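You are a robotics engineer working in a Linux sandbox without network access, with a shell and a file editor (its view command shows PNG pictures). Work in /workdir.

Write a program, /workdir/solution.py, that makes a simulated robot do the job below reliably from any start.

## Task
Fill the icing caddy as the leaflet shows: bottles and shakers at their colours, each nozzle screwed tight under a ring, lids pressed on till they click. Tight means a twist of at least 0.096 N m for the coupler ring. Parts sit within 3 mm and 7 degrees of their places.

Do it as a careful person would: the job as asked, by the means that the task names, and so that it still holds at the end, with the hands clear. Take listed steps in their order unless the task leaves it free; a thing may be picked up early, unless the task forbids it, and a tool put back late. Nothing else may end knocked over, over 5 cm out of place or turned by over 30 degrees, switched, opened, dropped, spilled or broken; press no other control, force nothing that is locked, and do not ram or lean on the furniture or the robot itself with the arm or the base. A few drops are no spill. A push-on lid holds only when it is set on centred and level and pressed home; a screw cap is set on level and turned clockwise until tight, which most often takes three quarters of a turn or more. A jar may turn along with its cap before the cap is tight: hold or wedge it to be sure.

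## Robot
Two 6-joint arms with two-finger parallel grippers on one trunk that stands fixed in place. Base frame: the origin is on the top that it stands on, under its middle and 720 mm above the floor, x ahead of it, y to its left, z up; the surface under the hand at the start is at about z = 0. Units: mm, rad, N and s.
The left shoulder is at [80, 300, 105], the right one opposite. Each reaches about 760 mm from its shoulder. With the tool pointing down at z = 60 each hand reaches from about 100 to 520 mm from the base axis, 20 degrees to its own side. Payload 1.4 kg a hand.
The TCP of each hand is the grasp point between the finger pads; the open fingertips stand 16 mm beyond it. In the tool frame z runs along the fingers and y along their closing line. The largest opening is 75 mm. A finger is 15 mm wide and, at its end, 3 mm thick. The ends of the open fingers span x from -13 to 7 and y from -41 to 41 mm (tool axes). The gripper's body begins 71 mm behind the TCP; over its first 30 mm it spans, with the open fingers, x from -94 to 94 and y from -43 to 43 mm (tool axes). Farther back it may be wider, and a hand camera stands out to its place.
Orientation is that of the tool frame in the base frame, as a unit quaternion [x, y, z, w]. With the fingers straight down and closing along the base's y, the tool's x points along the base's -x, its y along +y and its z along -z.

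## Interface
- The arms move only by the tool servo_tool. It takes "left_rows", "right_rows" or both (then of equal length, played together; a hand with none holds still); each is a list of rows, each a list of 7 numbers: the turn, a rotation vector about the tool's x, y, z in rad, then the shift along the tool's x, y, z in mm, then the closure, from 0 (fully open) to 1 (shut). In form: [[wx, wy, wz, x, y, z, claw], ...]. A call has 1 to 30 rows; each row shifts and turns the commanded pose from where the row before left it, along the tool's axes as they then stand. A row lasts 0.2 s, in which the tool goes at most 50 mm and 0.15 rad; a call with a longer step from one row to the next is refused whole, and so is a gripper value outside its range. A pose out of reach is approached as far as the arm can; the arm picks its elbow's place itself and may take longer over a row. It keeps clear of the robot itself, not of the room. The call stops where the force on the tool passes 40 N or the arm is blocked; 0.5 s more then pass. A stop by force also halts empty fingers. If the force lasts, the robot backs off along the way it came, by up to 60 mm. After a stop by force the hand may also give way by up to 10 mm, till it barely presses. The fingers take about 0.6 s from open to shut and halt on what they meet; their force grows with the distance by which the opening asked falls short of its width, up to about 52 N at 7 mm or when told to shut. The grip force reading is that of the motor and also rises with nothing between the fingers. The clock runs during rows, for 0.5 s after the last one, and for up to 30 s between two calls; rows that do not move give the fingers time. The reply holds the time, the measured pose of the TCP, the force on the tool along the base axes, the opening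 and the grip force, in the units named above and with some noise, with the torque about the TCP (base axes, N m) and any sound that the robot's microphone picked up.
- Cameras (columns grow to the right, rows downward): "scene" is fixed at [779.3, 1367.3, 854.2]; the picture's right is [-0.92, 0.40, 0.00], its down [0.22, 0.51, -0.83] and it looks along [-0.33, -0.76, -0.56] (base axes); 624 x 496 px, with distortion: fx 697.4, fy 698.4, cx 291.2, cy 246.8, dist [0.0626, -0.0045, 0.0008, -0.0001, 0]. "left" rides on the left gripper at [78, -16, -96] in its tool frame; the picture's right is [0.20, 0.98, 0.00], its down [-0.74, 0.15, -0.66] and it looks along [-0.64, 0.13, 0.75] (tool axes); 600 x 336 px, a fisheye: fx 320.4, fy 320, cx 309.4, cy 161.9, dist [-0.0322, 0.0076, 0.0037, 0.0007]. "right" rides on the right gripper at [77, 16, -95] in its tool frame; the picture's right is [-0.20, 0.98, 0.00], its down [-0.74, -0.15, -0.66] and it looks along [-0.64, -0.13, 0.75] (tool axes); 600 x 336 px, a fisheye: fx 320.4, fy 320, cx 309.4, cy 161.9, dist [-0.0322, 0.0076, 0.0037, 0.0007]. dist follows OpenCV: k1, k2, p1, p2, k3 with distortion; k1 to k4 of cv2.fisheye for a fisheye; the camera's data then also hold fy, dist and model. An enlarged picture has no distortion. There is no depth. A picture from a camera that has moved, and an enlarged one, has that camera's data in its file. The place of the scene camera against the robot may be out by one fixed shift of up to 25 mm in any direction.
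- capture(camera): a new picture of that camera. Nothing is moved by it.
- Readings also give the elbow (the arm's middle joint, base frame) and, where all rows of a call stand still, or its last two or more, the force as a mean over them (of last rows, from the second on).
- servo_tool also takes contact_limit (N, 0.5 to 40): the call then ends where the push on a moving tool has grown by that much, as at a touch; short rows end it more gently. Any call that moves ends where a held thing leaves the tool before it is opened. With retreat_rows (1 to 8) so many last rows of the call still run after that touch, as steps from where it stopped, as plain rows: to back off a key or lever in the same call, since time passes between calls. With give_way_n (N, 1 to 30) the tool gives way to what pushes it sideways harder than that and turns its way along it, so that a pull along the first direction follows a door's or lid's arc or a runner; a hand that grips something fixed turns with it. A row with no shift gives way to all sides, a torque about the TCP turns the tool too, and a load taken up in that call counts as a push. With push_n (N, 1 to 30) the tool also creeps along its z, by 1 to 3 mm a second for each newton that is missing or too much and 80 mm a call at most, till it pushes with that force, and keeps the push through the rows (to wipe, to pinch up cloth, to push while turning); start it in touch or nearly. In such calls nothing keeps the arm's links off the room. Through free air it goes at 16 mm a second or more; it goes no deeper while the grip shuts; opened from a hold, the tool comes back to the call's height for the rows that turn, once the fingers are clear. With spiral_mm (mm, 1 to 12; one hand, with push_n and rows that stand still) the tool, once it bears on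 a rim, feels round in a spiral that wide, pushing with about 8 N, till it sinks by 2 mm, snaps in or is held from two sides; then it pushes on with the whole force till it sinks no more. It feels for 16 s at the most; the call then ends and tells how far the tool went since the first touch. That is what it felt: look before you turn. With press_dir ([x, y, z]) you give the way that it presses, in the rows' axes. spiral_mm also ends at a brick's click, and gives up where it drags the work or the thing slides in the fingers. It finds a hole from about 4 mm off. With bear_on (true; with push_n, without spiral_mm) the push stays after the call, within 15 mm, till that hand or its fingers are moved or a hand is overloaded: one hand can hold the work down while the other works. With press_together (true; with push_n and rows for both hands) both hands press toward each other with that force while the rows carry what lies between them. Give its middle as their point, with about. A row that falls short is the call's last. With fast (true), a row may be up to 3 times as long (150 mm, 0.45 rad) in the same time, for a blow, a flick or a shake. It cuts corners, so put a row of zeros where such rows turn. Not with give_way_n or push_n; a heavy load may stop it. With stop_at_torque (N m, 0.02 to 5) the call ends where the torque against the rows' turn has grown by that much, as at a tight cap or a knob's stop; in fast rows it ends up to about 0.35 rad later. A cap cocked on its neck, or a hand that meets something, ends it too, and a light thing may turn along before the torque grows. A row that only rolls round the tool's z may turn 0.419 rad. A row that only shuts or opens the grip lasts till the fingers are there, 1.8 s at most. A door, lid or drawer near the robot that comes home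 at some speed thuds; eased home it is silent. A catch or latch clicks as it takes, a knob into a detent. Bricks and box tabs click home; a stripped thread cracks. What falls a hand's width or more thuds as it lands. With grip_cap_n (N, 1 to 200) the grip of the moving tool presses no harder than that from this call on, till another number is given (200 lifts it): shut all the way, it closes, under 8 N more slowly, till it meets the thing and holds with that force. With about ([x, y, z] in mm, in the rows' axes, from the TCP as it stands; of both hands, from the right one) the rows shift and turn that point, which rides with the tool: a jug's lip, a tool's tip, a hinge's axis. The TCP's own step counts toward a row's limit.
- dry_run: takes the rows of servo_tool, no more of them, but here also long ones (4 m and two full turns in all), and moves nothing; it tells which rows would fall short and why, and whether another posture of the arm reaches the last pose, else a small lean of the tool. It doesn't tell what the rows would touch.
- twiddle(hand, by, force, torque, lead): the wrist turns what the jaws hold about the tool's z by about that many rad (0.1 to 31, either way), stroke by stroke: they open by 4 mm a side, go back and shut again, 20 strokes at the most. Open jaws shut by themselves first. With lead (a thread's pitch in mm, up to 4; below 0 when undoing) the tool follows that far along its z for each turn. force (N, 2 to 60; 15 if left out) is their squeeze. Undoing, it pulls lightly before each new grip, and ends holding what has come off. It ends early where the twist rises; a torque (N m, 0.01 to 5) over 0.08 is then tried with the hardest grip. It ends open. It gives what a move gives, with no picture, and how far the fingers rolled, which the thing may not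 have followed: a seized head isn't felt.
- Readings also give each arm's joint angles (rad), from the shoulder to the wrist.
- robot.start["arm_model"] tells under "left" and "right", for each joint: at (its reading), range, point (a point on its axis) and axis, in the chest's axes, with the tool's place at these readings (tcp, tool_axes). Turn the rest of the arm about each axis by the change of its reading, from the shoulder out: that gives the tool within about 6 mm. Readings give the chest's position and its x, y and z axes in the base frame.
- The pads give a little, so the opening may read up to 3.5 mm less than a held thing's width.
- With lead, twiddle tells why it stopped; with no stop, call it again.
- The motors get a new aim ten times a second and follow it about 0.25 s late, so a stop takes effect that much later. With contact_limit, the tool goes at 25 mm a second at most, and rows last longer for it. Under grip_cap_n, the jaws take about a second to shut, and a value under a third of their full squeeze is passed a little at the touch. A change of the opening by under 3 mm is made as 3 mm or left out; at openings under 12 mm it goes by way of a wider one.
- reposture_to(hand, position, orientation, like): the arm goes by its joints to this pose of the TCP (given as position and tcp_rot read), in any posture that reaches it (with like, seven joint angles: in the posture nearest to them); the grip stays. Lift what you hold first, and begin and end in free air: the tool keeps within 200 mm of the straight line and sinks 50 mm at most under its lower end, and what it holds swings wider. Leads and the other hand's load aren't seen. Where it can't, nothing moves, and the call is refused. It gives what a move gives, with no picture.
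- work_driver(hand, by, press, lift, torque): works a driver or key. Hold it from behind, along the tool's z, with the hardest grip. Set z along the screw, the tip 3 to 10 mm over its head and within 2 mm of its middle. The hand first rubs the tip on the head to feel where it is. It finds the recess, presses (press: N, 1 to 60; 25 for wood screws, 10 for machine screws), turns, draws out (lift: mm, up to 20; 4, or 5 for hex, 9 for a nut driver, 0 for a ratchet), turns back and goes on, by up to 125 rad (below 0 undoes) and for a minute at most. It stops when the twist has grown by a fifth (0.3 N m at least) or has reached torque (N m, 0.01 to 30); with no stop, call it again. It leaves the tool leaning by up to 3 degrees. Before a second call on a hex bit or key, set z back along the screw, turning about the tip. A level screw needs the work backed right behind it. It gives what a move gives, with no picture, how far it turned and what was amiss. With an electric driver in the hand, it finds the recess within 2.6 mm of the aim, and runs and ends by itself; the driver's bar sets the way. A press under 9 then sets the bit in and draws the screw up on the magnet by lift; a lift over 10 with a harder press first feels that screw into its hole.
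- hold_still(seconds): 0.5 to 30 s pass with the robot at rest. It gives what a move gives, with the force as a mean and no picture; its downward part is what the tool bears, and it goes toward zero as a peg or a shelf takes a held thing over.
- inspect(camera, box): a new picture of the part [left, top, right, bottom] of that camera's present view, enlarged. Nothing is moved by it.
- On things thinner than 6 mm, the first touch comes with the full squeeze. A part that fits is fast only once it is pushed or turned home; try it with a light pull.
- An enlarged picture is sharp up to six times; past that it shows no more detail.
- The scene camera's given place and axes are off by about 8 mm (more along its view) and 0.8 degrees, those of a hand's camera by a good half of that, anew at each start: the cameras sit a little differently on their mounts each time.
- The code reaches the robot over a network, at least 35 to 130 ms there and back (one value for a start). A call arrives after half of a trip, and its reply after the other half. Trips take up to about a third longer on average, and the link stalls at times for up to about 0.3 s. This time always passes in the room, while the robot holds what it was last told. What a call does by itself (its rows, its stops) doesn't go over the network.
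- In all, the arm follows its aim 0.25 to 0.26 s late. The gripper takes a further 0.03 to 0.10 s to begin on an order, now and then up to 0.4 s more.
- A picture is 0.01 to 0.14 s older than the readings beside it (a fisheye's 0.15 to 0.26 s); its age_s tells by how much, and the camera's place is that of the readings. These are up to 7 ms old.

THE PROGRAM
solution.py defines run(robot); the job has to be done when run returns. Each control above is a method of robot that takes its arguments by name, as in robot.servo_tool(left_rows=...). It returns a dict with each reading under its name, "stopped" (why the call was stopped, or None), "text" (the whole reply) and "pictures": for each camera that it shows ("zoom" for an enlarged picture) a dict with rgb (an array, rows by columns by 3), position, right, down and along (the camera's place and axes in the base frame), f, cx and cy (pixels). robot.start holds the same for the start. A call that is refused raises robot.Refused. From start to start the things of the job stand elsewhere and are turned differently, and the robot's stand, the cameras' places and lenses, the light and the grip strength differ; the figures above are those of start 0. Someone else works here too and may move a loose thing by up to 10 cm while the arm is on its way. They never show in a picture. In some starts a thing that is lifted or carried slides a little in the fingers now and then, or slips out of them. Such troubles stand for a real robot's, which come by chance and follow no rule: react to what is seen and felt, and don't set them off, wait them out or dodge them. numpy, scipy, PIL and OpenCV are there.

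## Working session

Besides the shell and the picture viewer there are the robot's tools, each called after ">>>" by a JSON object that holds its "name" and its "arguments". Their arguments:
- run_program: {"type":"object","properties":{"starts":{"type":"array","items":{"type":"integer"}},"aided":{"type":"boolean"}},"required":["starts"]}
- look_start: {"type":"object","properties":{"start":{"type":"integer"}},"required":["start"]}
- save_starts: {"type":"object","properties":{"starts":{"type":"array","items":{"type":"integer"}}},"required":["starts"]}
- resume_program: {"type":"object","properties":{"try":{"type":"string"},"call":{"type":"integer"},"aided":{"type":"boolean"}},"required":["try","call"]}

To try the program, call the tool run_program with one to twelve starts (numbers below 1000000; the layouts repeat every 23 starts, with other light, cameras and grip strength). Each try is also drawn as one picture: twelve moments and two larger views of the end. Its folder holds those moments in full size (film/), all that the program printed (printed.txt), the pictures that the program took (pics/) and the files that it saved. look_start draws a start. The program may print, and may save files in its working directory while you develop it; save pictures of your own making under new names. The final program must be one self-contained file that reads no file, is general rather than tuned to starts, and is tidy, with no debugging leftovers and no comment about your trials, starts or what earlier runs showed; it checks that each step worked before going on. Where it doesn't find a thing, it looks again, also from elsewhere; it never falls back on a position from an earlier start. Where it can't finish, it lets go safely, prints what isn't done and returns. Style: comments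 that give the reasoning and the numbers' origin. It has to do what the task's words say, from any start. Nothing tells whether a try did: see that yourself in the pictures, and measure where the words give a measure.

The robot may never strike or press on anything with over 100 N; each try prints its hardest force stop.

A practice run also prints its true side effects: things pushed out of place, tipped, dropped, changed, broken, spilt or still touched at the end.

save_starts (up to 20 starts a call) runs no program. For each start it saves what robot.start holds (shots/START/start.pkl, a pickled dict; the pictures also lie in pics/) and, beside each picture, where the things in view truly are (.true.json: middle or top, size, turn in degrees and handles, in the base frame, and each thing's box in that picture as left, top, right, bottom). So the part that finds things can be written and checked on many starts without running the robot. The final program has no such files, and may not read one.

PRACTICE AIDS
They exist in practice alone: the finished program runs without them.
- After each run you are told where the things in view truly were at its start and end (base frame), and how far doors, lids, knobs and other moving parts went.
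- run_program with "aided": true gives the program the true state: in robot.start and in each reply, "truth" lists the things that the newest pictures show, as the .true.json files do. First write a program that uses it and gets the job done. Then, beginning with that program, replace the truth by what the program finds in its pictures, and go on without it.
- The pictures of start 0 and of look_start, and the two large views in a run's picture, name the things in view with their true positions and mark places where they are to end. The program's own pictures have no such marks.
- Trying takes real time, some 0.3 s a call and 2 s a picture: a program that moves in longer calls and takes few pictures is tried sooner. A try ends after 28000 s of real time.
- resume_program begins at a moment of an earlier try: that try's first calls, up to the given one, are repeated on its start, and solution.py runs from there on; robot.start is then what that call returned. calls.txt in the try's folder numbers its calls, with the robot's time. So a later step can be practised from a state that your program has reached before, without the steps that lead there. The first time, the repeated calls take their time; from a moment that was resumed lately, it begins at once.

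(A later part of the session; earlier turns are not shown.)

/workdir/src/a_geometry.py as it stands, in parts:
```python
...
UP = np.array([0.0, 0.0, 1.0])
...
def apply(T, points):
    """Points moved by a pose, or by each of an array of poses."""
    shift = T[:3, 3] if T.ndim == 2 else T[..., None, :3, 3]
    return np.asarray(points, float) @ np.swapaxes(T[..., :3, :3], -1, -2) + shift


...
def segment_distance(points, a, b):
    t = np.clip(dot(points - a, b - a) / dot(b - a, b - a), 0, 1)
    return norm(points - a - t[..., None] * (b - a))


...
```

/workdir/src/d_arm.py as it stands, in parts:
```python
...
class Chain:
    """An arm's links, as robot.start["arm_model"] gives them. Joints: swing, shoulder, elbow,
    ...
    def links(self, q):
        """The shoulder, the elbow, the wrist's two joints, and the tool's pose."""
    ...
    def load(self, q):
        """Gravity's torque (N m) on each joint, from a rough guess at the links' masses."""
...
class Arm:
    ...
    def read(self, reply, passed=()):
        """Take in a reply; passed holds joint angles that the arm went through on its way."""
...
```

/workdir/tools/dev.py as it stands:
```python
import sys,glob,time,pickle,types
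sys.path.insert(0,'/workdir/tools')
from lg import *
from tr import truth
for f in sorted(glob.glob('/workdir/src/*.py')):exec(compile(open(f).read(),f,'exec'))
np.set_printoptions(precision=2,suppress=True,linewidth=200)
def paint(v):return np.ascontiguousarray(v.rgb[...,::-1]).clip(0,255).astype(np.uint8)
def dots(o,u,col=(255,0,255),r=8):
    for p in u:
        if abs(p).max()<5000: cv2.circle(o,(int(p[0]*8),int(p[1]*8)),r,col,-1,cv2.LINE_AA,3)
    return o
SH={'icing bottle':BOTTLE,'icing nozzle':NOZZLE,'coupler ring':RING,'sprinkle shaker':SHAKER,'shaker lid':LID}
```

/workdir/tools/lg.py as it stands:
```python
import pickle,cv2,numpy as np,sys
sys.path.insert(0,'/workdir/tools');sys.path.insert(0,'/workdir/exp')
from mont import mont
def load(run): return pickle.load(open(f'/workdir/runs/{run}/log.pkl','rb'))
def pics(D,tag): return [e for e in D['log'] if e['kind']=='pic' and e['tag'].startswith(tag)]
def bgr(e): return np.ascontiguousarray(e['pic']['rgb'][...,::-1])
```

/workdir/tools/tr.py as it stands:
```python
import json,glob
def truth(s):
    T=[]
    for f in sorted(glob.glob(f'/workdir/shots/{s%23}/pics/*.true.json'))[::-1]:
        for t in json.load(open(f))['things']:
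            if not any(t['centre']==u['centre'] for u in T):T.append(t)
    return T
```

```bash
cd /workdir && cat src/f_eyes.py src/g_plan.py
```

```text
# ---------------------------------------------------------------------------------------------
# Looking with the hand's camera
# ---------------------------------------------------------------------------------------------
def scan(view, camera, shape, rests, slack, tiles, size):
    """Poses on the table at which a shape's outline lies best on edges, as (merit, pose).

    Within a tile of the picture the outline hardly changes, so it is only slid about there.
    """
    slides = np.array(list(itertools.product(range(-size // 2, size // 2, slack), repeat=2)))
    to_camera, middle, found = inverse(camera), UP * shape.height / 2, []

    def placed(rest, pixel):
        centre = apply(rest, middle)
        return shifted(rest, view.meets(camera, pixel, centre[2] + MAT.height) - centre)

    for centre, rest in itertools.product(tiles, rests):
        _, pixels, normals = view.outline(shape, to_camera @ placed(rest, centre))
        every = 1 + len(pixels) // 80
        pixels, normals = pixels[::every], normals[::every]
        merit = all_round(view.support(pixels + slides[:, None], normals, slack), view.way(normals))
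        found.append((merit.max(), rest, centre + slides[merit.argmax()]))
    found.sort(key=lambda f: -f[0])
    return [(merit, placed(rest, pixel)) for merit, rest, pixel in found[:8]]


class Eyes:
    """Takes pictures, finds things in them, and tells the world what they show."""

    SEEN = 0.4  # true fits score 0.5 to 0.9; clutter and shadows stay under 0.35

    def __init__(self, robot, pilot):
        self.robot, self.pilot, self.world, self.room = robot, pilot, pilot.world, pilot.room
        self.side = pilot.arm.side
        self.lens = View(robot.start["pictures"][self.side])
        self.labels = self.white = None
        self.random = np.random.default_rng(0)

    def picture(self, points, margin):
        """An enlarged picture of these points of the base frame, with a margin in pixels."""
        world, lens = self.world, self.lens
        pixels = lens.pixel(apply(inverse(world.pose(world.camera)), points))
        middle = np.clip((pixels.max(0) + pixels.min(0)) / 2, 20, lens.size - 20)
        # The picture is a square round the box, so the box may be cut short at the view's edge.
        half = np.minimum(min(np.ptp(pixels, axis=0).max() / 2 + margin, 170),
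                          np.minimum(middle, lens.size - middle))
        box = [int(n) for n in (*(middle - half), *(middle + half))]
        picture = self.robot.inspect(camera=self.side, box=box)["pictures"]["zoom"]
        # The camera's place in a picture's data is a finer reading of the arm than the tool's.
        world.arm.q = world.arm.chain.joints(camera_pose(picture) @ inverse(world.given_mount))
        return picture

    def refit(self, view, thing, least=0.15):
        """Fit a thing where it is thought to be. True if it is seen, False if it is not there,
        None if too little of it is in view to tell."""
        world, before = self.world, self.world.P.copy()
        for _ in range(2):
            fit = world.fit(view, thing)
            log("fit", thing, fit, view)
            if fit.shown >= least and fit.score >= self.SEEN:
                world.accept(thing, fit)
                return True
            if fit.shown < least or thing is world.mat:
                break
            # Try once more, as if the arm and the thing were farther off than they are thought to be.
            world.P[18:24, 18:24] += np.diag((2 * World.SPREADS[18:24]) ** 2)
            if not thing.parent:
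                world.loosen(thing, spread(0, 1, 4, 1))
        world.P = before
        return None if fit.shown < least else False

    def look(self, *things, also=()):
        """Fit these things in one picture, which shows the points also besides the parts."""
        points = [apply(self.world.pose(t), t.shape.skin) for t in things if t.kind]
        picture = self.picture(np.vstack([*points, *also]), 18)
        # At over 5 pixels to the mm, edges are too blurred and the ring's knurls show.
        view = View(picture, 5 * norm(np.vstack(points) - picture["position"]).mean() / picture["f"])
        return [self.refit(view, thing, 0.15 if thing.kind else 0.05) for thing in things]

    def look_at_fingers(self):
        """Learn how the camera sits on the hand."""
        hand = self.world.hand
        hand.shape.opening = self.world.arm.opening
        picture = self.picture(apply(self.world.pose(hand), hand.shape.outline(UP)[0]), 10)
        return self.refit(View(picture), hand)

    def colour(self, view, T, points, but):
        """The median colour at points of a thing with the pose T in the camera's frame."""
        points = apply(T, points)
        free = view.holds(view.pixel(points)) & ~self.world.cover(but)(points)
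        if free.mean() < 0.4:
            return None
        return unit(np.median(view.sample(view.rgb, view.pixel(points[free])), 0))

    def find_caddy(self, points):
        """Seek the caddy round each of these points in turn, and read its labels."""
        world = self.world
        for point in points:
            if self.pilot.lookout(point, 430) and self.spot_caddy(self.picture([point], 170)):
                if self.labels is not None:
                    return
                point = world.caddy.local[:3, 3]
                for turn in (0, 2, 4):
                    if self.pilot.lookout(point, 380, turn) and self.read_labels():
                        return
        raise Trouble("the caddy is not to be seen")

    def spot_caddy(self, picture):
        """Seek the caddy at any turn. Till it is found, the camera may be 5 degrees off."""
        world, view = self.world, View(picture, 0.45)
        camera = world.pose(world.camera)
        rests = [pose(about(2, a * DEG)) for a in range(0, 360, 6)]
        tiles = itertools.product(*(range(34, n, 68) for n in view.size))
        doubt = in_axes(spread(3, 2, 5, 12), camera[:3, :3].T)
        cover = world.cover([t for t in world.things if t.parent or not t.kind])
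        fits = [Fit(view, CADDY, inverse(camera) @ T, doubt, cover, 2)
                for _, T in scan(view, camera, CADDY, rests, 4, tiles, 68)]
        fit = Fit(View(picture), CADDY, max(fits, key=lambda f: f.merit).pose, doubt / 10, cover)
        log("caddy", fit.score, fit.shown)
        if fit.score < 0.55 or fit.shown < 0.6:
            return False
        T = camera @ fit.pose
        level = pose(about(2, bearing(T[:3, 0])), [*T[:2, 3], MAT.height]), spread(0.05, 10, 40, 0.3)
        world.caddy = world.caddy or world.add(CADDY, *level)
        world.put(world.caddy, *level)
        world.accept(world.caddy, fit)
        if not world.mat:  # it lies square under the caddy, with more of it to the left
            world.mat = world.add(MAT, world.caddy.local @ pose(p=[-103, -14, -MAT.height]),
                                  spread(0.02, 1, 10, 0.1))
        return True

    def read_labels(self):
        """The seven labels' colours, and the caddy's own white beside them."""
        caddy = self.world.caddy
        view = View(self.picture(apply(caddy.local, CADDY.border[0]), 8))
        if self.refit(view, caddy):
            T, patch = self.world.relative(caddy, self.world.camera)[0], rectangle(UP * 0, (10, 2.5), 3)[0]
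            colours = [self.colour(view, T, at + patch, [caddy])
                       for at in (*CADDY.labels, [32.5, -15, CADDY.height])]
            if all(c is not None for c in colours):
                self.labels, self.white = np.array(colours[:7]), colours[7]
        return self.labels is not None

    def plausible(self, kind, colour):
        """Bottles and shakers have a label's colour, rings are as white as the caddy, lids teal."""
        if colour is None:
            return False
        if kind in (BOTTLES, SHAKERS):
            labels = self.labels[:4] if kind is BOTTLES else self.labels[4:]
            return norm(labels - colour).min() < 0.27
        red, green, _ = colour / self.white
        return {RINGS: norm(colour - self.white) < 0.13, LIDS: green > 1.15 * red,
                NOZZLES: green < 1.15 * red}[kind]

    def vacant(self, points):
        """Whether loose parts could lie at these points of the table."""
        world = self.world
        on_mat, from_base = apply(inverse(world.mat.local), points), points - world.chain.base * [1, 1, 0]
        return ((on_mat[..., 1] < MAT.half[1] + 15) & (MAT.distance(on_mat) < 300) & (norm(from_base) < 800)
                & (box_distance(from_base[..., :2], PLATE.half[:2]) > 0) & (norm(points[..., :2]) > 45)
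                & (box_distance(apply(inverse(world.caddy.local), points)[..., :2], CADDY.half[:2]) > 0))

    def in_sight(self, points):
        """Whether neither a thing nor the robot stands between the camera and these points."""
        world = self.world
        camera = world.pose(world.camera)
        sights = np.linspace(camera[:3, 3], points, 20)
        shoulder, elbow, *_ = world.chain.links(world.arm.q)
        gaps = [segment_distance(sights, a, b).min(0) - radius
                for a, b, radius in [*self.room.rods, (shoulder, elbow, 40)]]
        return (np.min(gaps, 0) > 0) & ~world.cover([world.mat])(apply(inverse(camera), points))

    def marks(self, view):
        """Points over the table round which edges run every way, the plainest first. Parts come
        to 0.065 and more on this measure, the grain of wood and of the picture to 0.04."""
        maps, camera = view.edge_maps(0), self.world.pose(self.world.camera)
        busy = np.min([cv2.GaussianBlur(a + b, (0, 0), 9) for a, b in zip(maps[::2], maps[1::2])], 0)
        rows, columns = np.nonzero((busy == cv2.dilate(busy, disc(12))) & (busy > 0.05))
        pixels = np.c_[columns, rows][np.argsort(-busy[rows, columns])]
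        return [view.meets(camera, pixel, 20) for pixel in pixels]

    def unexplained(self, mark):
        """Whether a mark is in the open, and not on or at the edge of something known."""
        return self.vacant(mark) and self.in_sight(mark + circle(4, UP * 0, 6)[0]).all() \
            and self.room.free(mark - UP * 12) > 3

    def identify(self, picture, mark, tilts):
        """Add the part that lies at a mark, if there is one. Of the shapes that fit, the one
        that accounts for the most edge is taken. It may have fallen in one of so many ways."""
        world, fine, coarse = self.world, View(picture), View(picture, 0.45)
        camera = world.pose(world.camera)
        at = apply(inverse(camera), mark)
        guesses, found = [], []
        for kind in KINDS:
            size = int(1.7 * kind.shape.size * coarse.f[0] / at[2])
            for rests in [kind.standing] + kind.fallen[:tilts[kind]]:
                best = scan(coarse, camera, kind.shape, rests, 2 + size // 100, [coarse.pixel(at)], size)
                guesses += [(merit, kind, T) for merit, T in best[:2] if merit > 0.12]
        for _, kind, T in sorted(guesses, key=lambda guess: -guess[0])[:7]:
            middle = apply(T, UP * kind.shape.height / 2)
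            if self.room.free(middle) < 3 or any(norm(middle - world.middle(t)) < 18 for t in world.loose()):
                continue
            T, doubt = world.resting(kind, T, 2)
            fit = Fit(fine, kind.shape, inverse(camera) @ T,
                      in_axes(doubt + spread(0.5, 0, 0, 3), camera[:3, :3].T), world.cover([]), 2)
            colour = self.colour(fine, fit.pose, kind.paint, [])
            log("guess", kind, fit, fine, colour)
            if fit.score > self.SEEN and fit.shown > 0.55 and self.plausible(kind, colour):
                found.append(((fit.score - 0.3) * len(fit.outline(fit.pose)[0]) ** 0.5, kind, T, doubt, fit, colour))
        if found:
            _, kind, T, doubt, fit, colour = max(found, key=lambda f: f[0])
            thing = world.add(kind.shape, T, doubt + spread(0, 0, 20, 0))
            thing.kind, thing.colour = kind, colour
            world.accept(thing, fit)
            log("found", thing, fit, fine)
        return bool(found)

    def survey(self, point, tilts):
        """From where the arm is, check on what is known round a point and seek what is not."""
        world, view = self.world, View(self.picture([point], 145))
        self.refit(view, world.caddy)
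        self.refit(view, world.mat, 0.1)
        for thing in world.loose():
            if self.refit(view, thing, 0.7) is False and self.look(thing) == [False]:
                world.things.remove(thing)
        tried, picture, centre = [], None, None
        for mark in self.marks(view):
            if self.unexplained(mark) and all(norm(mark - other) > 18 for other in tried):
                if picture is None or norm(mark - centre) > 30:
                    picture, centre = self.picture(circle(80, mark, 8)[0], 0), mark
                if not self.identify(picture, mark, tilts):
                    tried.append(mark)
        return view

    def search(self, kinds, near=None):
        """Look the table over till all parts of these kinds are known, beginning near a point
        or else on the mat. What a first round misses is sought from nearer and from aside."""
        world = self.world
        spots = apply(world.mat.local, list(itertools.product(range(-600, 601, 40), range(-420, 181, 40), [10])))
        spots = spots[self.vacant(spots)]
        far = MAT.distance(apply(inverse(world.mat.local), spots)) if near is None else norm(spots - near)
        close = norm(spots[:, None] - spots) < 140  # what one picture is sure to cover
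        for again in range(3):
            # Rings, lids and bottles stand unless they were dropped; the others may lie anyway.
            tilts = {kind: 2 if kind in kinds and (again or near is not None) else
                     int(kind in (NOZZLES, SHAKERS)) for kind in KINDS}
            unseen = np.exp(-np.maximum(far, 0) / 100)
            for _ in range(14):
                if all(len(world.all(kind)) >= kind.count for kind in kinds):
                    return True
                best = (close @ unseen).argmax()
                turn = self.random.uniform(0, 2 * np.pi) if again else 0
                if self.pilot.lookout(spots[best], 300 if again else 380, turn):
                    view = self.survey(spots[best], tilts)
                    pixels = view.pixel(apply(inverse(world.pose(world.camera)), spots))
                    unseen[view.holds(pixels, 35) & self.in_sight(spots)] = 0
                unseen[close[best]] *= 0.3
        return all(len(world.all(kind)) >= kind.count for kind in kinds)
# ---------------------------------------------------------------------------------------------
# How to take a part and where to set it down
# ---------------------------------------------------------------------------------------------
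def squared(kind, T):
    """The pose of a round part spun about its axis till its y is level."""
    if kind is BOTTLES or np.sin(lean(T)) < 0.05:
        return T
    return pose(about(2, bearing(T[:3, 2])) @ about(1, lean(T)), T[:3, 3])


class Planner:
    """A part goes straight to its place if one nearly upright grasp suits both ends. If it lies,
    or is too far off for that, it is first set down on the mat, more than once if need be."""

    ROOM = 6.0  # mm between an open finger and the part: three times the arm's usual miss
    HALT = 6.0  # what a halt on the mat costs, against the costs of poor grasps

    def __init__(self, pilot):
        self.pilot, self.world, self.room, self.chain = pilot, pilot.world, pilot.room, pilot.chain

    def costs(self, tools, balls, but, rise=0.0):
        """How poor each tool pose is: infinite if it, or one so much higher, cannot be had."""
        error = self.world.usual_error()
        q = self.chain.joints(tools)
        leeway = np.minimum(self.chain.leeway(q - error),
                            self.chain.leeway(self.chain.joints(shifted(tools, UP * rise)) - error))
        able = (leeway > 0.035) & (tools[..., 2, 2] < -0.25)
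        cost = np.full(able.shape, np.inf)
        if able.any():
            q, tools = q[able], tools[able]
            below, beside = self.room.gaps(q, balls, but)
            cost[able] = np.where(
                (below > 0.3) & (beside > 0.5),
                8 * np.exp(-beside / 4) + 3 * np.exp(-below / 1.5) + 0.1 / leeway[able]
                + 4 * (1 + tools[:, 2, 2]) + 6 * tools[:, 2, 1] ** 2 + 0.15 * q[:, 5] ** 2, np.inf)
        return cost

    def grasps(self, thing, T, rise=0.0):
        """For each band and pitch, the cost and the tool's pose at the best spin, were the part at T."""
        costs, tools = [], []
        for band in thing.kind.bands:
            options = squared(thing.kind, T) @ band.tools
            cost = self.costs(options, self.pilot.balls(band.width + 2 * self.ROOM), [thing], rise)
            costs += list(cost.min(1))
            tools += [(band, row[i]) for row, i in zip(options, cost.argmin(1))]
        return np.array(costs), tools

    def halts(self, thing):
        """Poses at which the part could be let go on the mat, each with the one that it comes
        to rest in. They lie in the open, in easy reach, and near the part."""
        world, kind = self.world, thing.kind
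        spots = apply(world.mat.local, list(itertools.product(
            range(-345, 346, 15), range(-105, 76, 15), [MAT.height])))
        free = np.minimum(self.room.free(spots + UP * 8, [thing]), 90)
        cost = (np.abs(norm(spots - self.chain.base) - 390) / 60 - free / 15 + 50 * (free < 35)
                + norm(spots - world.pose(thing)[:3, 3]) / 300)
        leans = [(0, 0)]
        if lean(world.pose(thing)) > 0.7:
            leans += [(kind.rights, 0), (kind.tilts[0],) * 2]
        for _ in range(3):
            spot = spots[cost.argmin()]
            cost += 60 * (norm(spots - spot) < 70)
            outward = bearing(spot - self.chain.base) / DEG
            for (tilt, rest), turn in itertools.product(leans, range(0, 360, 30)):
                if tilt or not turn:
                    poses = [laid(kind.shape, a, outward + turn) for a in (tilt, rest)]
                    yield [shifted(T, spot - UP * 0 - apply(T, UP * kind.shape.height / 2) * [1, 1, 0]) for T in poses]

    def plan(self, thing, place, halting):
        """The cost, the band and tool pose to take the part with, and its first halt if any."""
        kind, T = thing.kind, self.world.pose(thing)
        pitches = np.abs(np.concatenate([band.pitches for band in kind.bands]))
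        first = np.arange(len(pitches)) < len(kind.bands[0].pitches)
        last = self.grasps(thing, place.seat(self.world), place.entry + 3)[0]
        last = np.where(first & (pitches < 15 * DEG), last + 3 * pitches, np.inf)
        now, tools = self.grasps(thing, T)
        if not halting:
            best = (now + last).argmin()
            return (now + last)[best], *tools[best], None
        halts = list(self.halts(thing))
        put = np.array([self.grasps(thing, a)[0] for a, _ in halts])
        take = np.array([self.grasps(thing, b)[0] for _, b in halts])
        onward = (take + last).min(1)  # the cost from each halt to the end
        for _ in range(2):
            onward = np.minimum(onward, (take + (put + onward[:, None]).min(0)).min(1) + self.HALT)
        total = now + put + onward[:, None] + self.HALT
        halt, best = np.unravel_index(total.argmin(), total.shape)
        return total.min(), *tools[best], halts[halt][0]

    def stroke(self, ring, tool):
        """The first and last turn of the longest stroke for which tool(turn) has room. Where
        there is hardly any, the wrist's last stretch of roll is taken, as it needs least reach."""
        turns = np.arange(-36, 36) * 5 * DEG
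        tools = np.array([tool(turn) for turn in turns])
        q = self.chain.joints(tools) - self.world.usual_error()
        order = np.argsort(np.nan_to_num(q[:, 5], nan=9))
        turns, tools, q = np.unwrap(turns[order]), tools[order], q[order]
        able = self.chain.leeway(q) > 0.05
        balls = self.pilot.balls(ring.kind.bands[0].width + 2 * self.ROOM)
        able[able] = self.room.gaps(self.chain.joints(tools[able]), balls, [ring, ring.parent])[1] > 5
        runs = [list(run) for room, run in itertools.groupby(range(len(able)), able.__getitem__) if room]
        run = max(runs, key=len, default=[])
        if len(run) < 8:
            run = np.flatnonzero((q[:, 5] > 1.3) & (q[:, 5] < 2))
        return turns[run[0]], turns[run[-1]]

    def delivery(self, thing, T, band, rise):
        """The held part's pose like T but for a spin about its axis, whichever suits the arm."""
        count = 4 if thing.kind is BOTTLES and (rise or lean(T) > 0.7) else 72
        poses = T @ pose(about(2, np.arange(count) * 2 * np.pi / count))
        cost = self.costs(poses @ inverse(thing.local), self.pilot.balls(band.width + 2 * self.ROOM), [thing], rise)
        if np.isinf(cost.min()):
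            return None
        return poses[cost.argmin()]
```

```bash
cd /workdir && cat src/h_job.py src/i_run.py; cat tools/ed.py tools/L.sh
```

```text
# ---------------------------------------------------------------------------------------------
# The job
# ---------------------------------------------------------------------------------------------
class Place:
    """Where a part is set on: at a point of the caddy, or of the part in the place under it.

    entry is how far above that seat the part could catch on a rim, clear how far above it the
    part passes over everything there, and sink how much farther it is screwed or pressed down.
    """

    def __init__(self, name, kind, under, at, entry, clear=0.0, sink=0.0, label=None):
        self.name, self.kind, self.under, self.at = name, kind, under, at
        self.entry, self.clear, self.sink, self.label = entry, max(entry, clear), sink, label
        self.part, self.done = None, False

    def support(self, world):
        return self.under.part if self.under else world.caddy

    def seat(self, world):
        return world.pose(self.support(world)) @ pose(p=self.at)

    def surroundings(self, world):
        """Points round the place, enough for a picture to show what the place belongs to."""
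        return circle(25 if self.under else 45, apply(self.seat(world), UP * self.entry), 8)[0]

    def filled(self):
        """Whether the part is where it is to end, by the task's 3 mm and 7 degrees."""
        return norm(self.part.local[:3, 3] - self.at + UP * self.sink) < 3 and lean(self.part.local) < 7 * DEG


def leaflet():
    """The places, step by step as the leaflet has them. The heights follow from the parts'
    shapes; those at which a ring meets its thread and a lid its catch were measured."""
    depth = CADDY.height - CADDY.floor
    bottles = [Place(f"{colour} bottle", BOTTLES, None, at - UP * depth, depth, label=i)
               for i, (colour, at) in enumerate(zip(("pink", "blue", "green", "orange"), CADDY.squares))]
    shakers = [Place(f"{colour} shaker", SHAKERS, None, at - UP * depth, depth, label=i)
               for i, (colour, at) in enumerate(zip(("red", "purple", "brown"), CADDY.rounds), 4)]
    nozzles = [Place(f"nozzle of the {b.name}", NOZZLES, b, UP * 78, 8) for b in bottles]
    rings = [Place(f"ring of the {b.name}", RINGS, b, UP * 75.5, 8, clear=34.5, sink=7) for b in bottles]
    lids = [Place(f"lid of the {s.name}", LIDS, s, UP * 45.5, 6.5, sink=1) for s in shakers]
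    return [bottles, nozzles, rings, shakers, lids]


class Hand:
    """What the hand does with a part."""

    SQUEEZE = 25  # N: holds any part well, and is half of what the fingers can do
    TWIST = 0.14  # N m: the 0.096 asked for, and a margin for the friction in the reading
    GRIP = 32
    THREAD = 2.3  # mm a turn: a ring sinks by 7 mm in three turns

    def __init__(self, eyes, planner):
        self.eyes, self.planner, self.pilot = eyes, planner, eyes.pilot
        self.world, self.arm = eyes.world, eyes.world.arm
        self.band = None  # by which the last part was taken

    def line_up(self, thing, wanted, depth=1.5):
        """Check that the open fingers stand round a part as wanted() has it, and mend that.
        The pads are 12 mm wide, and their tips stand some 3 mm over a flange or the table."""
        world = self.world
        for _ in range(3):
            world.loosen(thing, spread(0, 0, 0.5, 0.7))
            if self.eyes.look(thing) == [False]:
                return False
            miss = step_between(wanted(), world.pose(world.hand))
            log("pickmiss", miss)
            if norm(miss[3:5]) < 2.2 and abs(miss[5]) < depth:
                break
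            self.pilot.settle(wanted(), 5)
        return True

    def pick(self, thing, band, tool):
        world, pilot, arm = self.world, self.pilot, self.arm
        self.band, planned, rise = band, world.pose(thing), self.rise_over(thing, tool)

        def wanted():
            T = world.pose(thing)
            if thing.kind is not BOTTLES:  # a round part's spin means nothing
                T = pose(turn_onto(planned[:3, 2], T[:3, 2]) @ planned[:3, :3], T[:3, 3])
            return T @ inverse(planned) @ tool

        pilot.travel(pilot.reach(shifted(tool, UP * rise)), band.width + 2 * Planner.ROOM)
        world.loosen(thing, spread(0, 2, 2, 0))
        there = self.eyes.look(thing) == [True]
        if there:
            pilot.straight(shifted(wanted(), UP * (rise - 12)), 0.3)
            pilot.straight(wanted(), 0.2)
        if not (there and self.line_up(thing, wanted)):
            world.lose(thing)
            raise Trouble(f"a {thing.kind.name} is no longer where it was")
        arm.grip(1.0, grip_cap_n=self.SQUEEZE)
        log("grip", arm.reply)
        if abs(arm.opening - band.width) > 5:
            self.let_go()
            world.lose(thing)
            raise Trouble(f"the fingers missed a {thing.kind.name}")
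        # The pads centre the part between them and turn it square to them.
        held = world.relative(thing, world.hand)[0]
        pad = apply(inverse(held), UP * (Gripper.TIP - 5))[2] * UP
        R = turn_onto(held[:3, 2], unit(held[:3, 2] * [1, 0, 1])) @ held[:3, :3]
        if len(band.tools[0]) == 4:
            R = R @ about(2, wrap(bearing(R[1]), np.pi / 2))
        world.put(thing, pose(R, apply(held, pad) * [1, 0, 1] - R @ pad),
                  np.diag(np.square([0.6 * DEG, 2 * DEG, 1 * DEG, 1.2, 0.3, 1.0])), world.hand)
        world.held = thing
        pilot.rise(20, 0.25)
        self.check_hold()

    def check_hold(self, *others, also=()):
        """See how the part sits in the fingers; it may have slid along the pads or pivoted.
        Tells whether the other things were seen in the same picture."""
        thing = self.world.held
        for slid in (0.3, 4):
            self.world.loosen(thing, np.diag(np.square([0, slid * 2 * DEG, 0, slid, 0, slid])))
            held, *seen = self.eyes.look(thing, *others, also=also)
            if held:
                return all(seen)
        raise Trouble(f"the {thing.kind.name} is not to be seen in the fingers")

    def let_go(self):
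        """Ease the push, and open."""
        self.arm.push(UP * 0)
        self.world.held = None
        self.arm.grip(1 - (self.band.width + 2 * Planner.ROOM) / Arm.OPEN)

    def rise_over(self, thing, tool):
        """How far a tool has to rise for its fingertips to be well clear of a part."""
        top = apply(self.world.pose(thing), thing.shape.skin)[:, 2].max()
        return max(top + 15 - apply(tool, UP * Gripper.TIP)[2], 28)

    def set_down(self, T):
        """Set the held part down on the mat, in a pose like T."""
        world, pilot, thing = self.world, self.pilot, self.world.held
        T = self.planner.delivery(thing, T, self.band, 0)
        if T is None:
            raise Trouble(f"the {thing.kind.name} cannot be set down as it is held")
        pilot.travel(pilot.reach(shifted(T, UP * 22) @ inverse(thing.local)))
        with contextlib.suppress(Trouble):
            self.check_hold()
        pilot.straight(shifted(T, UP * 6) @ inverse(thing.local), 0.2)
        pilot.straight(shifted(T, UP * -2.5) @ inverse(thing.local), 0.1, learn=False)
        T, rise = world.pose(thing), self.rise_over(thing, world.pose(world.hand))
        log("down", T)
        if lean(T) < 0.7:
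            T = pose(turn_onto(T[:3, 2], UP) @ T[:3, :3], T[:3, 3])
        world.put(thing, *world.resting(thing.kind, T, 4))
        self.let_go()
        pilot.rise(rise)
        if self.eyes.look(thing) != [True]:
            world.lose(thing)

    def insert(self, place):
        """Bring the held part over its place, and lower it in. Chamfers and the soft arm
        forgive about 2 mm; the last look has to show it well within that."""
        world, pilot, thing = self.world, self.pilot, self.world.held
        support = place.support(world)
        T = self.planner.delivery(thing, place.seat(world), self.band, place.entry + 3)
        if T is None:
            raise Trouble(f"the {place.name} cannot be put in as it is held")
        spin = inverse(place.seat(world)) @ T

        def tool(height):
            return shifted(place.seat(world), UP * height) @ spin @ inverse(thing.local)

        def miss():
            return step_between(place.seat(world) @ spin, world.pose(thing))

        def look():
            world.loosen(support, spread(0.2 * bool(place.under), 0.1, 0.2, 0))
            if not self.check_hold(support, also=[place.surroundings(world)]):
                raise Trouble(f"the place of the {place.name} is not to be seen")

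        pilot.travel(pilot.reach(tool(place.clear + 16)))
        look()
        if place.clear > place.entry:
            pilot.straight(tool(place.clear + 3), 0.2)
            pilot.straight(tool(place.entry + 14), 0.15)
        for _ in range(4):
            for _ in range(4):
                pilot.settle(tool(place.entry + 5), 5)
                look()
                log("hover", miss())
                if norm(miss()[3:5]) < 1.3:
                    break
            pilot.straight(tool(-4), 0.08, learn=False)
            self.check_hold()
            log("pushed", miss(), self.arm.reply)
            if miss()[5] < 3.2:
                return spin
            pilot.straight(tool(place.entry + 8), 0.2, learn=False)
            look()
        raise Trouble(f"the {place.name} does not go in")

    def press(self):
        """Press the held lid on, harder and harder till it clicks. The task gives 30 N at most."""
        self.arm.grip(1.0, grip_cap_n=200)
        for force in (14, 19, 23, 27, 33):
            self.arm.push(-UP * force)
            log("reply", self.arm.reply)
            if any(sound in str(self.arm.reply.get("heard")) for sound in ("snap", "click")):
                return True
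        return False

    def screw(self, place):
        """Turn a ring that is on its thread, stroke by stroke, till the twist is there twice
        running. The robot's own twiddle opens the jaws too wide for the nozzles next to it."""
        world, pilot, ring, stops, turned = self.world, self.pilot, place.part, 0, 0.0
        grasp = self.band.tools[0, 0]

        def tool(turn):
            """The hand straight over the ring, turned so far clockwise."""
            return pose(world.pose(ring.parent)[:3, :3] @ about(2, -turn), world.pose(ring)[:3, 3]) @ grasp

        def turn_now():
            """The hand's present turn, counted as the stroke's are."""
            turn = bearing(grasp[:3, 0]) - bearing(world.relative(world.hand, ring.parent)[0][:3, 0])
            roll = world.chain.joints(tool(first))[5]
            return first + wrap(turn - first - pilot.here()[5] + roll) + pilot.here()[5] - roll

        def arc(start, end):
            return np.linspace(start, end, int(abs(end - start) / 0.15) + 2)[1:]

        first, last = self.planner.stroke(ring, tool)
        log("stroke", first, last, last - first)
        while turned < 2 * 7 / self.THREAD * 2 * np.pi:
            pilot.straight(tool(turn_now()), 0.2)
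            pilot.along([tool(turn) for turn in arc(turn_now(), first)], 0.9)
            self.eyes.look(ring.parent, ring, also=[place.surroundings(world)])
            log("ring", ring.local[:3, 3], step_between(tool(first), world.pose(world.hand)))
            if not self.line_up(ring, lambda: tool(first), 2.5):
                return False
            self.arm.grip(1.0, grip_cap_n=self.GRIP)
            start = turn_now()
            path = [shifted(tool(turn), -UP * (turn - start) / (2 * np.pi) * self.THREAD) for turn in arc(start, last)]
            pilot.along(path, 0.8, learn=False, stop_at_torque=self.TWIST)
            reply, rolled = self.arm.reply, turn_now() - start
            turned += max(rolled, 0.3)
            log("reply", reply)
            log("rolled", rolled, turned)
            self.arm.grip(1 - (self.band.width + 2 * Planner.ROOM) / Arm.OPEN)
            height = max(ring.local[2, 3] - rolled / (2 * np.pi) * self.THREAD, place.at[2] - place.sink)
            world.put(ring, shifted(ring.local, UP * (height - ring.local[2, 3])), spread(1, 1, 0.5, 1), ring.parent)
            world.loosen(ring.parent, spread(0.7, 1, 0.4, 0))
            stops = (stops * (rolled < 0.4) + 1) * bool(reply["stopped"])
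            if stops == 2:
                return True
        return False

    def fit(self, place):
        """Put the held part in its place and make it fast."""
        world, thing = self.world, self.world.held
        spin = self.insert(place)
        if place.kind is LIDS and not self.press():
            raise Trouble(f"the {place.name} does not click")
        world.put(thing, pose(p=place.at) @ spin, spread(1.5, 2, 0.8, 1.5), place.support(world))
        place.part = thing
        self.let_go()
        fast = place.kind is not RINGS or self.screw(place)
        self.pilot.rise(self.rise_over(thing, world.pose(world.hand)) + place.clear - place.entry)
        seen = self.eyes.look(place.support(world), thing, also=[place.surroundings(world)])
        log("placed", seen, step_between(pose(p=place.at - UP * place.sink) @ spin, thing.local))
        if not seen[1]:
            place.part = None
            world.lose(thing)
            raise Trouble(f"the {place.name} did not stay in its place")
        place.done = fast and place.filled()
        if not place.done:
            raise Trouble(f"the {place.name} does not sit right")


class Job:
    def __init__(self, robot):
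        scene = robot.start["pictures"]["scene"]
        eye, along = np.array(scene["position"]), np.array(scene["along"])
        middle = eye - along * eye[2] / along[2]  # the scene camera is aimed at the work
        self.arm = Arm(robot, "left" if middle[1] > 0 else "right")
        self.world = World(self.arm, robot.start)
        self.room = Room(self.world, robot.start)
        self.pilot = Pilot(self.world, self.room)
        self.eyes, self.planner = Eyes(robot, self.pilot), Planner(self.pilot)
        self.hand = Hand(self.eyes, self.planner)
        self.steps = leaflet()

    def begin(self):
        arm, base = self.arm, self.arm.chain.base * [1, 1, 0]
        arm.follow(([[arm.q[0], -0.15, 1.5, 1.4, 0, 0]], 1))  # straight up and back from the start
        self.eyes.look_at_fingers()
        self.eyes.find_caddy([base + 340 * heading(b * DEG) for b in (-25, 0, -55, 30, 60, -85)])
        self.room.unknown = 110
        self.eyes.search(KINDS)
        self.room.unknown = 0

    def choose(self, places):
        """The easiest next move toward filling one of these places."""
        kind = places[0].kind
        parts = self.world.loose(kind)
        if not parts:
            raise Trouble(f"no {kind.name} is to be found")
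        if places[0].label is None:
            pairs = [(part, places[0]) for part in parts]
        else:
            apart = [[norm(part.colour - self.eyes.labels[place.label]) for place in places] for part in parts]
            log("colours", np.round(apart, 2).tolist())
            pairs = [(parts[i], places[j]) for i, j in zip(*linear_sum_assignment(np.square(apart)))]
        plans = [(*self.planner.plan(part, place, False), part, place) for part, place in pairs]
        if min(plan[0] for plan in plans) > 2 * Planner.HALT:
            plans += [(*self.planner.plan(part, place, True), part, place) for part, place in pairs]
        cost, *plan = min(plans, key=lambda plan: plan[0])
        log("plan", cost, plan)
        if np.isinf(cost):
            raise Trouble(f"no {kind.name} can be reached")
        return plan

    def advance(self, places):
        """Move one part on: into its place, or to where it can be taken better."""
        world, kind = self.world, places[0].kind
        if world.lost is not None or not world.loose(kind):
            self.eyes.search([kind], world.lost)
            world.lost = None
        band, tool, halt, thing, place = self.choose(places)
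        self.hand.pick(thing, band, tool)
        if halt is None:
            self.hand.fit(place)
        else:
            self.hand.set_down(halt)

    def recover(self):
        """Get clear after a trouble, and put down what is held."""
        world = self.world
        with contextlib.suppress(Trouble):
            self.pilot.rise(45)
        if world.held:
            with contextlib.suppress(Trouble):
                self.hand.set_down(next(self.planner.halts(world.held))[0])

    def complete(self, places):
        for _ in range(6 * len(places)):
            log("checkpoint")
            todo = [p for p in places if not p.part and (not p.under or p.under.done)]
            if not todo:
                return
            try:
                self.advance(todo)
            except Trouble as trouble:
                print(trouble)
                log("TROUBLE", trouble)
                self.recover()

    def finish(self):
        self.pilot.lookout(self.world.caddy.local[:3, 3], 380)
def run(robot):
    job = Job(robot)
    job.begin()
    for places in job.steps:
        job.complete(places)
    job.finish()
def sub(f,a,b):
    f='/workdir/src/'+f+'.py' if '/' not in f else f
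    s=open(f).read();assert s.count(a)==1,(f,s.count(a),a);open(f,'w').write(s.replace(a,b))
#!/bin/bash
# L.sh RUN from to [filter-out]
awk -v a=$2 -v b=$3 '$1>=a && $1<=b' /workdir/runs/$1/log.txt | grep -v -E "${4:-ZZZ}" | sed -E 's/ +/ /g; s/\[ /[/g; s/, /,/g' | cut -c1-${W:-140}
```

```bash
cd /workdir && cat exp/dr.py && ls runs | tail -22 | tr '\n' ' ' && cut -c1-420 runs/024_start0/log.txt | head -14; grep -h -i "slipped" runs/*/log.txt | head -20
```

```text
def run(robot):
    j=J[0]=Job(robot);arm=j.arm;c=arm.chain;rng=np.random.default_rng(int(abs(robot.start['left_position'][0])*10));out=[]
    j.room.unknown=0
    arm.follow(([[arm.q[0],-0.15,1.5,1.4,0,0]],1))
    balls=j.pilot.balls(40)
    for q1 in (-1.0,0.0,1.0):
        arm.follow(([[q1,-0.25,2.1,1.2,0,0]],1));n=0
        while n<130:
            q=rng.uniform([q1-.6,-1.2,2.0,0.0,-0.9,-1.9],[q1+.6,0.2,3.0,1.5,0.9,1.9]);T=c.tool(q)
            if not(5<T[2,3]<160 and T[2,2]<-0.3):continue
            b,s=j.room.gaps(q[None],balls)
            if not(b[0]>0 and -15<s[0]<60):continue
            st=step_between(arm.command,T);B=arm.command[:3,:3].T;n+=1
            try:r=robot.dry_run(**{arm.side+'_rows':[[*(B@st[:3]),*(B@st[3:]),0.45]]})['text']
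            except robot.Refused as e:r='REF '+str(e)
            out.append((q,r))
    pickle.dump((arm.side,out),open('dry.pkl','wb'));print(out[0][1][:300])
012_start7 013_start7 013_start8 014_start4 014_start7 014_start8 015_start7 015_start8 016_start7 016_start8 017_start7 018_start7 019_start7 020_start7 021_start7 022_start0 022_start3 022_start7 022_start8 023_start3 024_start0 024_start7 184 TROUBLE a bottle slipped out of the fingers
304 TROUBLE a nozzle slipped out of the fingers
```

```bash
cd /workdir && for r in runs/0{16,17,18,19,20,21,22,23}*; do [ -f $r/log.txt ] && { echo "$r $(wc -l < $r/calls.txt) $(tail -1 $r/calls.txt | cut -c1-40)"; grep -E "TROUBLE" $r/log.txt | cut -c1-100; }; done; cat tools/ck.py | head -40
```

```text
runs/016_start7 232 232 261.8 s inspect
runs/016_start8 72 72 58.8 s servo_tool
runs/017_start7 314 314 447.8 s inspect
runs/018_start7 231 231 370.2 s servo_tool
runs/019_start7 233 233 511.1 s twiddle
runs/020_start7 357 357 500.3 s inspect
runs/021_start7 360 360 504.9 s inspect
runs/022_start0 2264 2264 2766.5 s servo_tool
184 TROUBLE a bottle slipped out of the fingers
256 TROUBLE a nozzle is no longer where it was
328 TROUBLE the fingers missed a nozzle
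351 TROUBLE the fingers missed a nozzle
374 TROUBLE the fingers missed a nozzle
416 TROUBLE the fingers missed a nozzle
444 TROUBLE the fingers missed a nozzle
554 TROUBLE the fingers missed a nozzle
633 TROUBLE a nozzle is no longer where it was
679 TROUBLE the fingers missed a nozzle
780 TROUBLE the fingers missed a nozzle
803 TROUBLE the fingers missed a nozzle
827 TROUBLE the fingers missed a nozzle
938 TROUBLE a nozzle is no longer where it was
998 TROUBLE the fingers missed a nozzle
1092 TROUBLE the fingers missed a nozzle
1186 TROUBLE the fingers missed a nozzle
1209 TROUBLE the fingers missed a nozzle
1235 TROUBLE the fingers missed a nozzle
1261 TROUBLE the fingers missed a nozzle
1369 TROUBLE the arm met something on its way
1373 TROUBLE a pose is out of reach
1377 TROUBLE a ring is no longer where it was
1475 TROUBLE the ring of the pink bottle does not sit right
1480 TROUBLE a ring is no longer where it was
1484 TROUBLE the arm met something on its way
1514 TROUBLE the place of the ring of the blue bottle is not to be seen
1533 TROUBLE the place of the ring of the blue bottle is not to be seen
1554 TROUBLE the place of the ring of the blue bottle is not to be seen
1575 TROUBLE the place of the ring of the blue bottle is not to be seen
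1596 TROUBLE the place of the ring of the blue bottle is not to be seen
1619 TROUBLE the place of the ring of the blue bottle is not to be seen
1640 TROUBLE the place of the ring of the blue bottle is not to be seen
1664 TROUBLE the place of the ring of the blue bottle is not to be seen
1685 TROUBLE the place of the ring of the blue bottle is not to be seen
1704 TROUBLE the place of the ring of the blue bottle is not to be seen
1725 TROUBLE the place of the ring of the blue bottle is not to be seen
1744 TROUBLE the place of the ring of the blue bottle is not to be seen
1763 TROUBLE the place of the ring of the blue bottle is not to be seen
1784 TROUBLE the place of the ring of the blue bottle is not to be seen
1805 TROUBLE the place of the ring of the blue bottle is not to be seen
1824 TROUBLE the place of the ring of the blue bottle is not to be seen
1845 TROUBLE the place of the ring of the blue bottle is not to be seen
1864 TROUBLE the place of the ring of the blue bottle is not to be seen
1883 TROUBLE the place of the ring of the blue bottle is not to be seen
1904 TROUBLE the place of the ring of the blue bottle is not to be seen
1923 TROUBLE the place of the brown shaker is not to be seen
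1942 TROUBLE the place of the brown shaker is not to be seen
1961 TROUBLE the place of the brown shaker is not to be seen
1980 TROUBLE the place of the brown shaker is not to be seen
1999 TROUBLE the place of the brown shaker is not to be seen
2020 TROUBLE the place of the brown shaker is not to be seen
2039 TROUBLE the place of the brown shaker is not to be seen
2060 TROUBLE the place of the brown shaker is not to be seen
2079 TROUBLE the place of the brown shaker is not to be seen
2098 TROUBLE the place of the brown shaker is not to be seen
2117 TROUBLE the place of the brown shaker is not to be seen
2136 TROUBLE the place of the brown shaker is not to be seen
2155 TROUBLE the place of the brown shaker is not to be seen
2178 TROUBLE the place of the brown shaker is not to be seen
2197 TROUBLE the place of the brown shaker is not to be seen
2216 TROUBLE the place of the brown shaker is not to be seen
2235 TROUBLE the place of the brown shaker is not to be seen
2254 TROUBLE the place of the brown shaker is not to be seen
runs/022_start3 1208 1208 1730.5 s servo_tool
259 TROUBLE a nozzle is no longer where it was
363 TROUBLE the ring of the pink bottle did not stay in its place
421 TROUBLE the place of the ring of the pink bottle is not to be seen
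442 TROUBLE the place of the ring of the pink bottle is not to be seen
463 TROUBLE the place of the ring of the pink bottle is not to be seen
482 TROUBLE the place of the ring of the pink bottle is not to be seen
501 TROUBLE the place of the ring of the pink bottle is not to be seen
520 TROUBLE the place of the ring of the pink bottle is not to be seen
541 TROUBLE the place of the ring of the pink bottle is not to be seen
560 TROUBLE the place of the ring of the pink bottle is not to be seen
579 TROUBLE the place of the ring of the pink bottle is not to be seen
600 TROUBLE the place of the ring of the pink bottle is not to be seen
619 TROUBLE the place of the ring of the pink bottle is not to be seen
638 TROUBLE the place of the ring of the pink bottle is not to be seen
659 TROUBLE the place of the ring of the pink bottle is not to be seen
678 TROUBLE the place of the ring of the pink bottle is not to be seen
697 TROUBLE the place of the ring of the pink bottle is not to be seen
716 TROUBLE the place of the ring of the pink bottle is not to be seen
735 TROUBLE the place of the ring of the pink bottle is not to be seen
754 TROUBLE the place of the ring of the pink bottle is not to be seen
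773 TROUBLE the place of the ring of the pink bottle is not to be seen
792 TROUBLE the place of the ring of the pink bottle is not to be seen
812 TROUBLE the place of the ring of the pink bottle is not to be seen
831 TROUBLE the place of the ring of the pink bottle is not to be seen
850 TROUBLE the place of the ring of the pink bottle is not to be seen
867 TROUBLE the red shaker cannot be put in as it is held
930 TROUBLE the purple shaker cannot be put in as it is held
1021 TROUBLE the brown shaker does not go in
1088 TROUBLE the place of the lid of the purple shaker is not to be seen
1134 TROUBLE the place of the lid of the brown shaker is not to be seen
1155 TROUBLE the place of the lid of the brown shaker is not to be seen
1176 TROUBLE the place of the lid of the brown shaker is not to be seen
runs/022_start7 620 620 1298.9 s servo_tool
241 TROUBLE the fingers missed a nozzle
586 TROUBLE the lid of the purple shaker does not go in
602 TROUBLE the place of the lid of the purple shaker is not to be seen
603 TROUBLE no lid is to be found
604 TROUBLE no lid is to be found
605 TROUBLE no lid is to be found
606 TROUBLE no lid is to be found
607 TROUBLE no lid is to be found
608 TROUBLE no lid is to be found
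609 TROUBLE no lid is to be found
610 TROUBLE no lid is to be found
611 TROUBLE no lid is to be found
612 TROUBLE no lid is to be found
613 TROUBLE no lid is to be found
614 TROUBLE no lid is to be found
615 TROUBLE no lid is to be found
616 TROUBLE no lid is to be found
617 TROUBLE no lid is to be found
runs/022_start8 699 699 1533.6 s servo_tool
304 TROUBLE a nozzle slipped out of the fingers
660 TROUBLE the place of the lid of the purple shaker is not to be seen
683 TROUBLE no lid is to be found
684 TROUBLE no lid is to be found
685 TROUBLE no lid is to be found
686 TROUBLE no lid is to be found
687 TROUBLE no lid is to be found
688 TROUBLE no lid is to be found
689 TROUBLE no lid is to be found
690 TROUBLE no lid is to be found
691 TROUBLE no lid is to be found
692 TROUBLE no lid is to be found
693 TROUBLE no lid is to be found
694 TROUBLE no lid is to be found
695 TROUBLE no lid is to be found
696 TROUBLE no lid is to be found
697 TROUBLE no lid is to be found
runs/023_start3 735 735 1100.9 s inspect
# helpers: load a checkpoint and replies of a run
import os
exec(open('/workdir/tools/dev.py').read())
def log(*a):pass
def replies(run):
    out=[];f=open(f'/workdir/runs/{run}/replies.pkl','rb')
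    try:
        while 1:out.append(pickle.load(f))
    except EOFError:pass
    return out
def ckpt(run,n):
    class U(pickle.Unpickler):
        def persistent_load(s,k):return None if k=='ROBOT' else globals()[k]
    return U(open(f'/workdir/runs/{run}/ck/{n}.pkl','rb')).load()
```

```bash
cd /workdir && export OPENBLAS_NUM_THREADS=1 && timeout 100 python3 - <<'E'
import pickle,collections,re
side,out=pickle.load(open('runs/024_start0/dry.pkl','rb'))
c=collections.Counter(re.sub(r'[-\d.]+','#',r) for q,r in out)
for k,v in c.most_common(9):print(v,k[:400].replace('\n',' / '))
E
W=170 tools/L.sh 022_start0 168 186 "guess|route"; echo; W=170 tools/L.sh 022_start8 294 305 "guess|route"
```

```text
230 every row is in reach
110 left hand would fall short: row # (row #: the arm would meet the robot's body; short by # mm and # rad; no clear posture reaches the last pose from here; it does with the tool turned by [#, #, #] rad about the base axes)
38 left hand would fall short: row # (row #: the arm would meet the robot's body; short by # mm and # rad; no clear posture reaches the last pose from here)
12 left hand would fall short: row # (row #: the arm would meet the robot's body; short by # mm and # rad; another posture of the arm reaches the last pose)
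168 move [-2. -2. 1. -3. -1. -4.] t 189.4 F [-0.6,-0.3,-0.5] M [0.04,-0.02,0.03] open 39.7 gf 26.9 
169 fit bottle 0.71 0.97 rot [0. -0. 0.] xyz [-0. -0. -0.]
169 fit Caddy 0.57 0.21 rot [0.1 0. 0. ] xyz [0.3 -0.1 -0.1]
169 hover rot [-0.1 -0.2 0.1] xyz [0.4 -0.5 27.1]
170 move [-4. -7. -5. 5. -1. -3.] t 192.4 F [0.8,-0.5,4.3] M [0.05,0.1,-0.04] open 39.7 gf 26.3 
171 fit bottle 0.79 0.84 rot [0.1 -0. -0. ] xyz [-0. -0.1 -0.2]
171 pushed rot [-0.3 -0.2 -0. ] xyz [0.1 -0.5 -0.8]
174 move [2. -12. 2. 0. 0. 3.] t 196.8 F [-3.6,1.1,-2.1] M [-0.02,-0.02,0.02] open 51.7 gf 0.1 
175 fit Caddy 0.48 0.16 rot [0.2 0.1 0. ] xyz [1.3 -0. -1.9]
175 fit bottle 0.79 0.92 rot [0.3 0. 0.5] xyz [-0.2 -1.4 1.8]
175 placed [True,True] rot [-0.2 -0.3 -0.3] xyz [-0.1 0.3 -1.7]
175 CHECKPOINT 175
175 colours [[0.05]]
175 PLAN orange bottle 11.2 at [718.3 394.4 5.9] lean 0 w 24.6 q [0.12,0.96,0.9,0.34,-0.09,-0.07] tilt 56 halt (array([489.9,339.6,6. ]),0)
176 move [-3. -20. 24. -9. 3. -8.] t 200.4 F [-3.7,0.2,-0.5] M [-0.02,-0.02,0.03] open 36.6 gf 0.1 
177 fit bottle 0.66 0.81 rot [0.6 -0.9 0.2] xyz [3.8 -3.7 -3.4]
178 move [0. -3. 4. 3. 2. 3.] t 202.0 F [0.2,-0.5,0.3] M [0.0,0.05,0.06] open 36.6 gf 0.0 
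179 move [-4. 2. -10. 7. -0. -3.] t 203.4 F [-0.1,-0.1,1.4] M [0.03,0.02,-0.04] open 36.6 gf 0.1 
180 fit bottle 0.62 0.98 rot [-0.2 0.8 0. ] xyz [0.6 0.1 -0.8]
180 pickmiss rot [-0. 0.2 -0.5] xyz [-0.1 0.1 -0.1]
181 grip t 205.1 F [0.1,0.1,2.8] M [0.04,0.13,-0.02] open 23.6 gf 25.6 
182 move [2. 11. 2. 16. 1. -1.] t 206.8 F [-4.5,-0.3,-1.2] M [-0.02,-0.04,0.0] open 23.6 gf 25.5 
183 fit bottle 0.63 0.92 rot [-0.7 0.4 -0.1] xyz [-0.4 1.3 2.4]
184 move [11. 225. -336. 112. -23. -14.] t 209.5 F [2.0,1.1,0.4] M [-0.03,0.04,0.05] open 0.0 gf 40.1 stopped in row 8 (left hand): the held thing left the tool; the comm
184 TROUBLE a bottle slipped out of the fingers
186 move [3. 2. -7. -11. 1. -0.] t 212.1 F [0.7,-0.1,-1.0] M [0.01,-0.03,0.0] open 0.0 gf 40.3 
186 CHECKPOINT 186

294 move [-0. -3. -3. 3. 2. 1.] t 339.2 F [-2.6,0.1,-0.7] M [0.01,-0.06,-0.03] open 30.8 gf 0.1 
295 fit bottle 0.81 0.45 rot [-0.1 0.1 0.3] xyz [1.8 0.3 0.5]
295 fit nozzle 0.72 1.00 rot [-0.4 0.1 0.1] xyz [0.3 0.5 -1.7]
295 placed [True,True] rot [0.2 -0.3 0. ] xyz [-0.3 0.2 0.7]
295 CHECKPOINT 295
295 PLAN nozzle of the green bottle 2.7 at [154.6 408.7 -0.1] lean 0 w 19.4 q [1.01,-0.27,2.49,0.93,-0.01,-0.55] tilt 1 halt None
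296 move [6. -21. 6. 4. 1. 12.] t 342.9 F [0.6,1.3,0.3] M [-0.06,0.0,0.02] open 30.8 gf 0.1 
297 fit nozzle 0.58 1.00 rot [-0.1 -0.5 -0.3] xyz [-3.1 0.4 0.2]
298 move [4. 13. 2. -4. 0. -1.] t 344.4 F [-0.6,-0.1,1.5] M [-0.04,-0.02,-0.06] open 30.8 gf 0.1 
299 move [4. 9. -3. 3. -1. 0.] t 346.2 F [0.7,0.0,0.9] M [-0.06,0.0,0.03] open 30.8 gf 0.0 
300 fit nozzle 0.60 1.00 rot [0.1 -0.3 0.2] xyz [0.8 -0.7 -1. ]
300 pickmiss rot [-0.2 0.3 0.3] xyz [0.4 1.1 -0.4]
301 grip t 347.6 F [-0.3,0.8,0.0] M [-0.05,-0.01,0.0] open 21.6 gf 23.5 
302 move [-4. -15. 3. 3. 3. -2.] t 349.0 F [-0.5,0.2,-2.0] M [0.01,-0.03,-0.02] open 17.8 gf 24.0 
303 fit nozzle 0.65 0.79 rot [0.2 -0.1 -0.1] xyz [0.1 -0.4 0.2]
304 move [1258. -635. 993. -363. -6. -776.] t 350.8 F [-0.6,-0.5,0.3] M [0.04,0.0,-0.01] open 0.0 gf 0.0 stopped in row 5 (left hand): the held thing left the tool; the c
304 TROUBLE a nozzle slipped out of the fingers
```

```bash
cd /workdir && export OPENBLAS_NUM_THREADS=1 && timeout 100 python3 - <<'E'
exec(open('tools/dev.py').read())
import pickle
for run in ('024_start0','024_start7'):
    side,out=pickle.load(open(f'runs/{run}/dry.pkl','rb'));c=Chain(side)
    q=np.array([o[0] for o in out]);bad=np.array(['body' in o[1] for o in out])
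    sh,el,p,y,T=c.links(q);foot=c.base*[1,1,0]
    P=apply(T,[[-44,0,-40],[80,0,-130],[0,0,-70]])
    v=np.stack([135-segment_distance(P[:,0],foot,c.base),60-segment_distance(P[:,1],sh,el),126-segment_distance(P[:,2],UP*0,foot)],1)
    V=v.max(1)
    print(side,len(q),bad.sum())
    for lo,hi in ((-200,-30),(-30,-15),(-15,-5),(-5,0),(0,5),(5,10),(10,20),(20,200)):
        m=(V>=lo)&(V<hi);print('  ',lo,hi,m.sum(),bad[m].sum(),np.bincount(v[m].argmax(1),minlength=3))
E
```

```text
left 390 160
   -200 -30 122 6 [46 56 20]
   -30 -15 65 6 [36 24  5]
   -15 -5 49 17 [28 14  7]
   -5 0 24 10 [11 12  1]
   0 5 25 22 [12  9  4]
   5 10 25 23 [17  6  2]
   10 20 35 32 [22 10  3]
   20 200 45 44 [31  9  5]
right 390 154
   -200 -30 126 6 [51 53 22]
   -30 -15 68 9 [38 24  6]
   -15 -5 43 12 [29 13  1]
   -5 0 26 14 [13 10  3]
   0 5 24 21 [14  8  2]
   5 10 23 18 [16  6  1]
   10 20 38 33 [22  9  7]
   20 200 42 41 [31  4  7]
```

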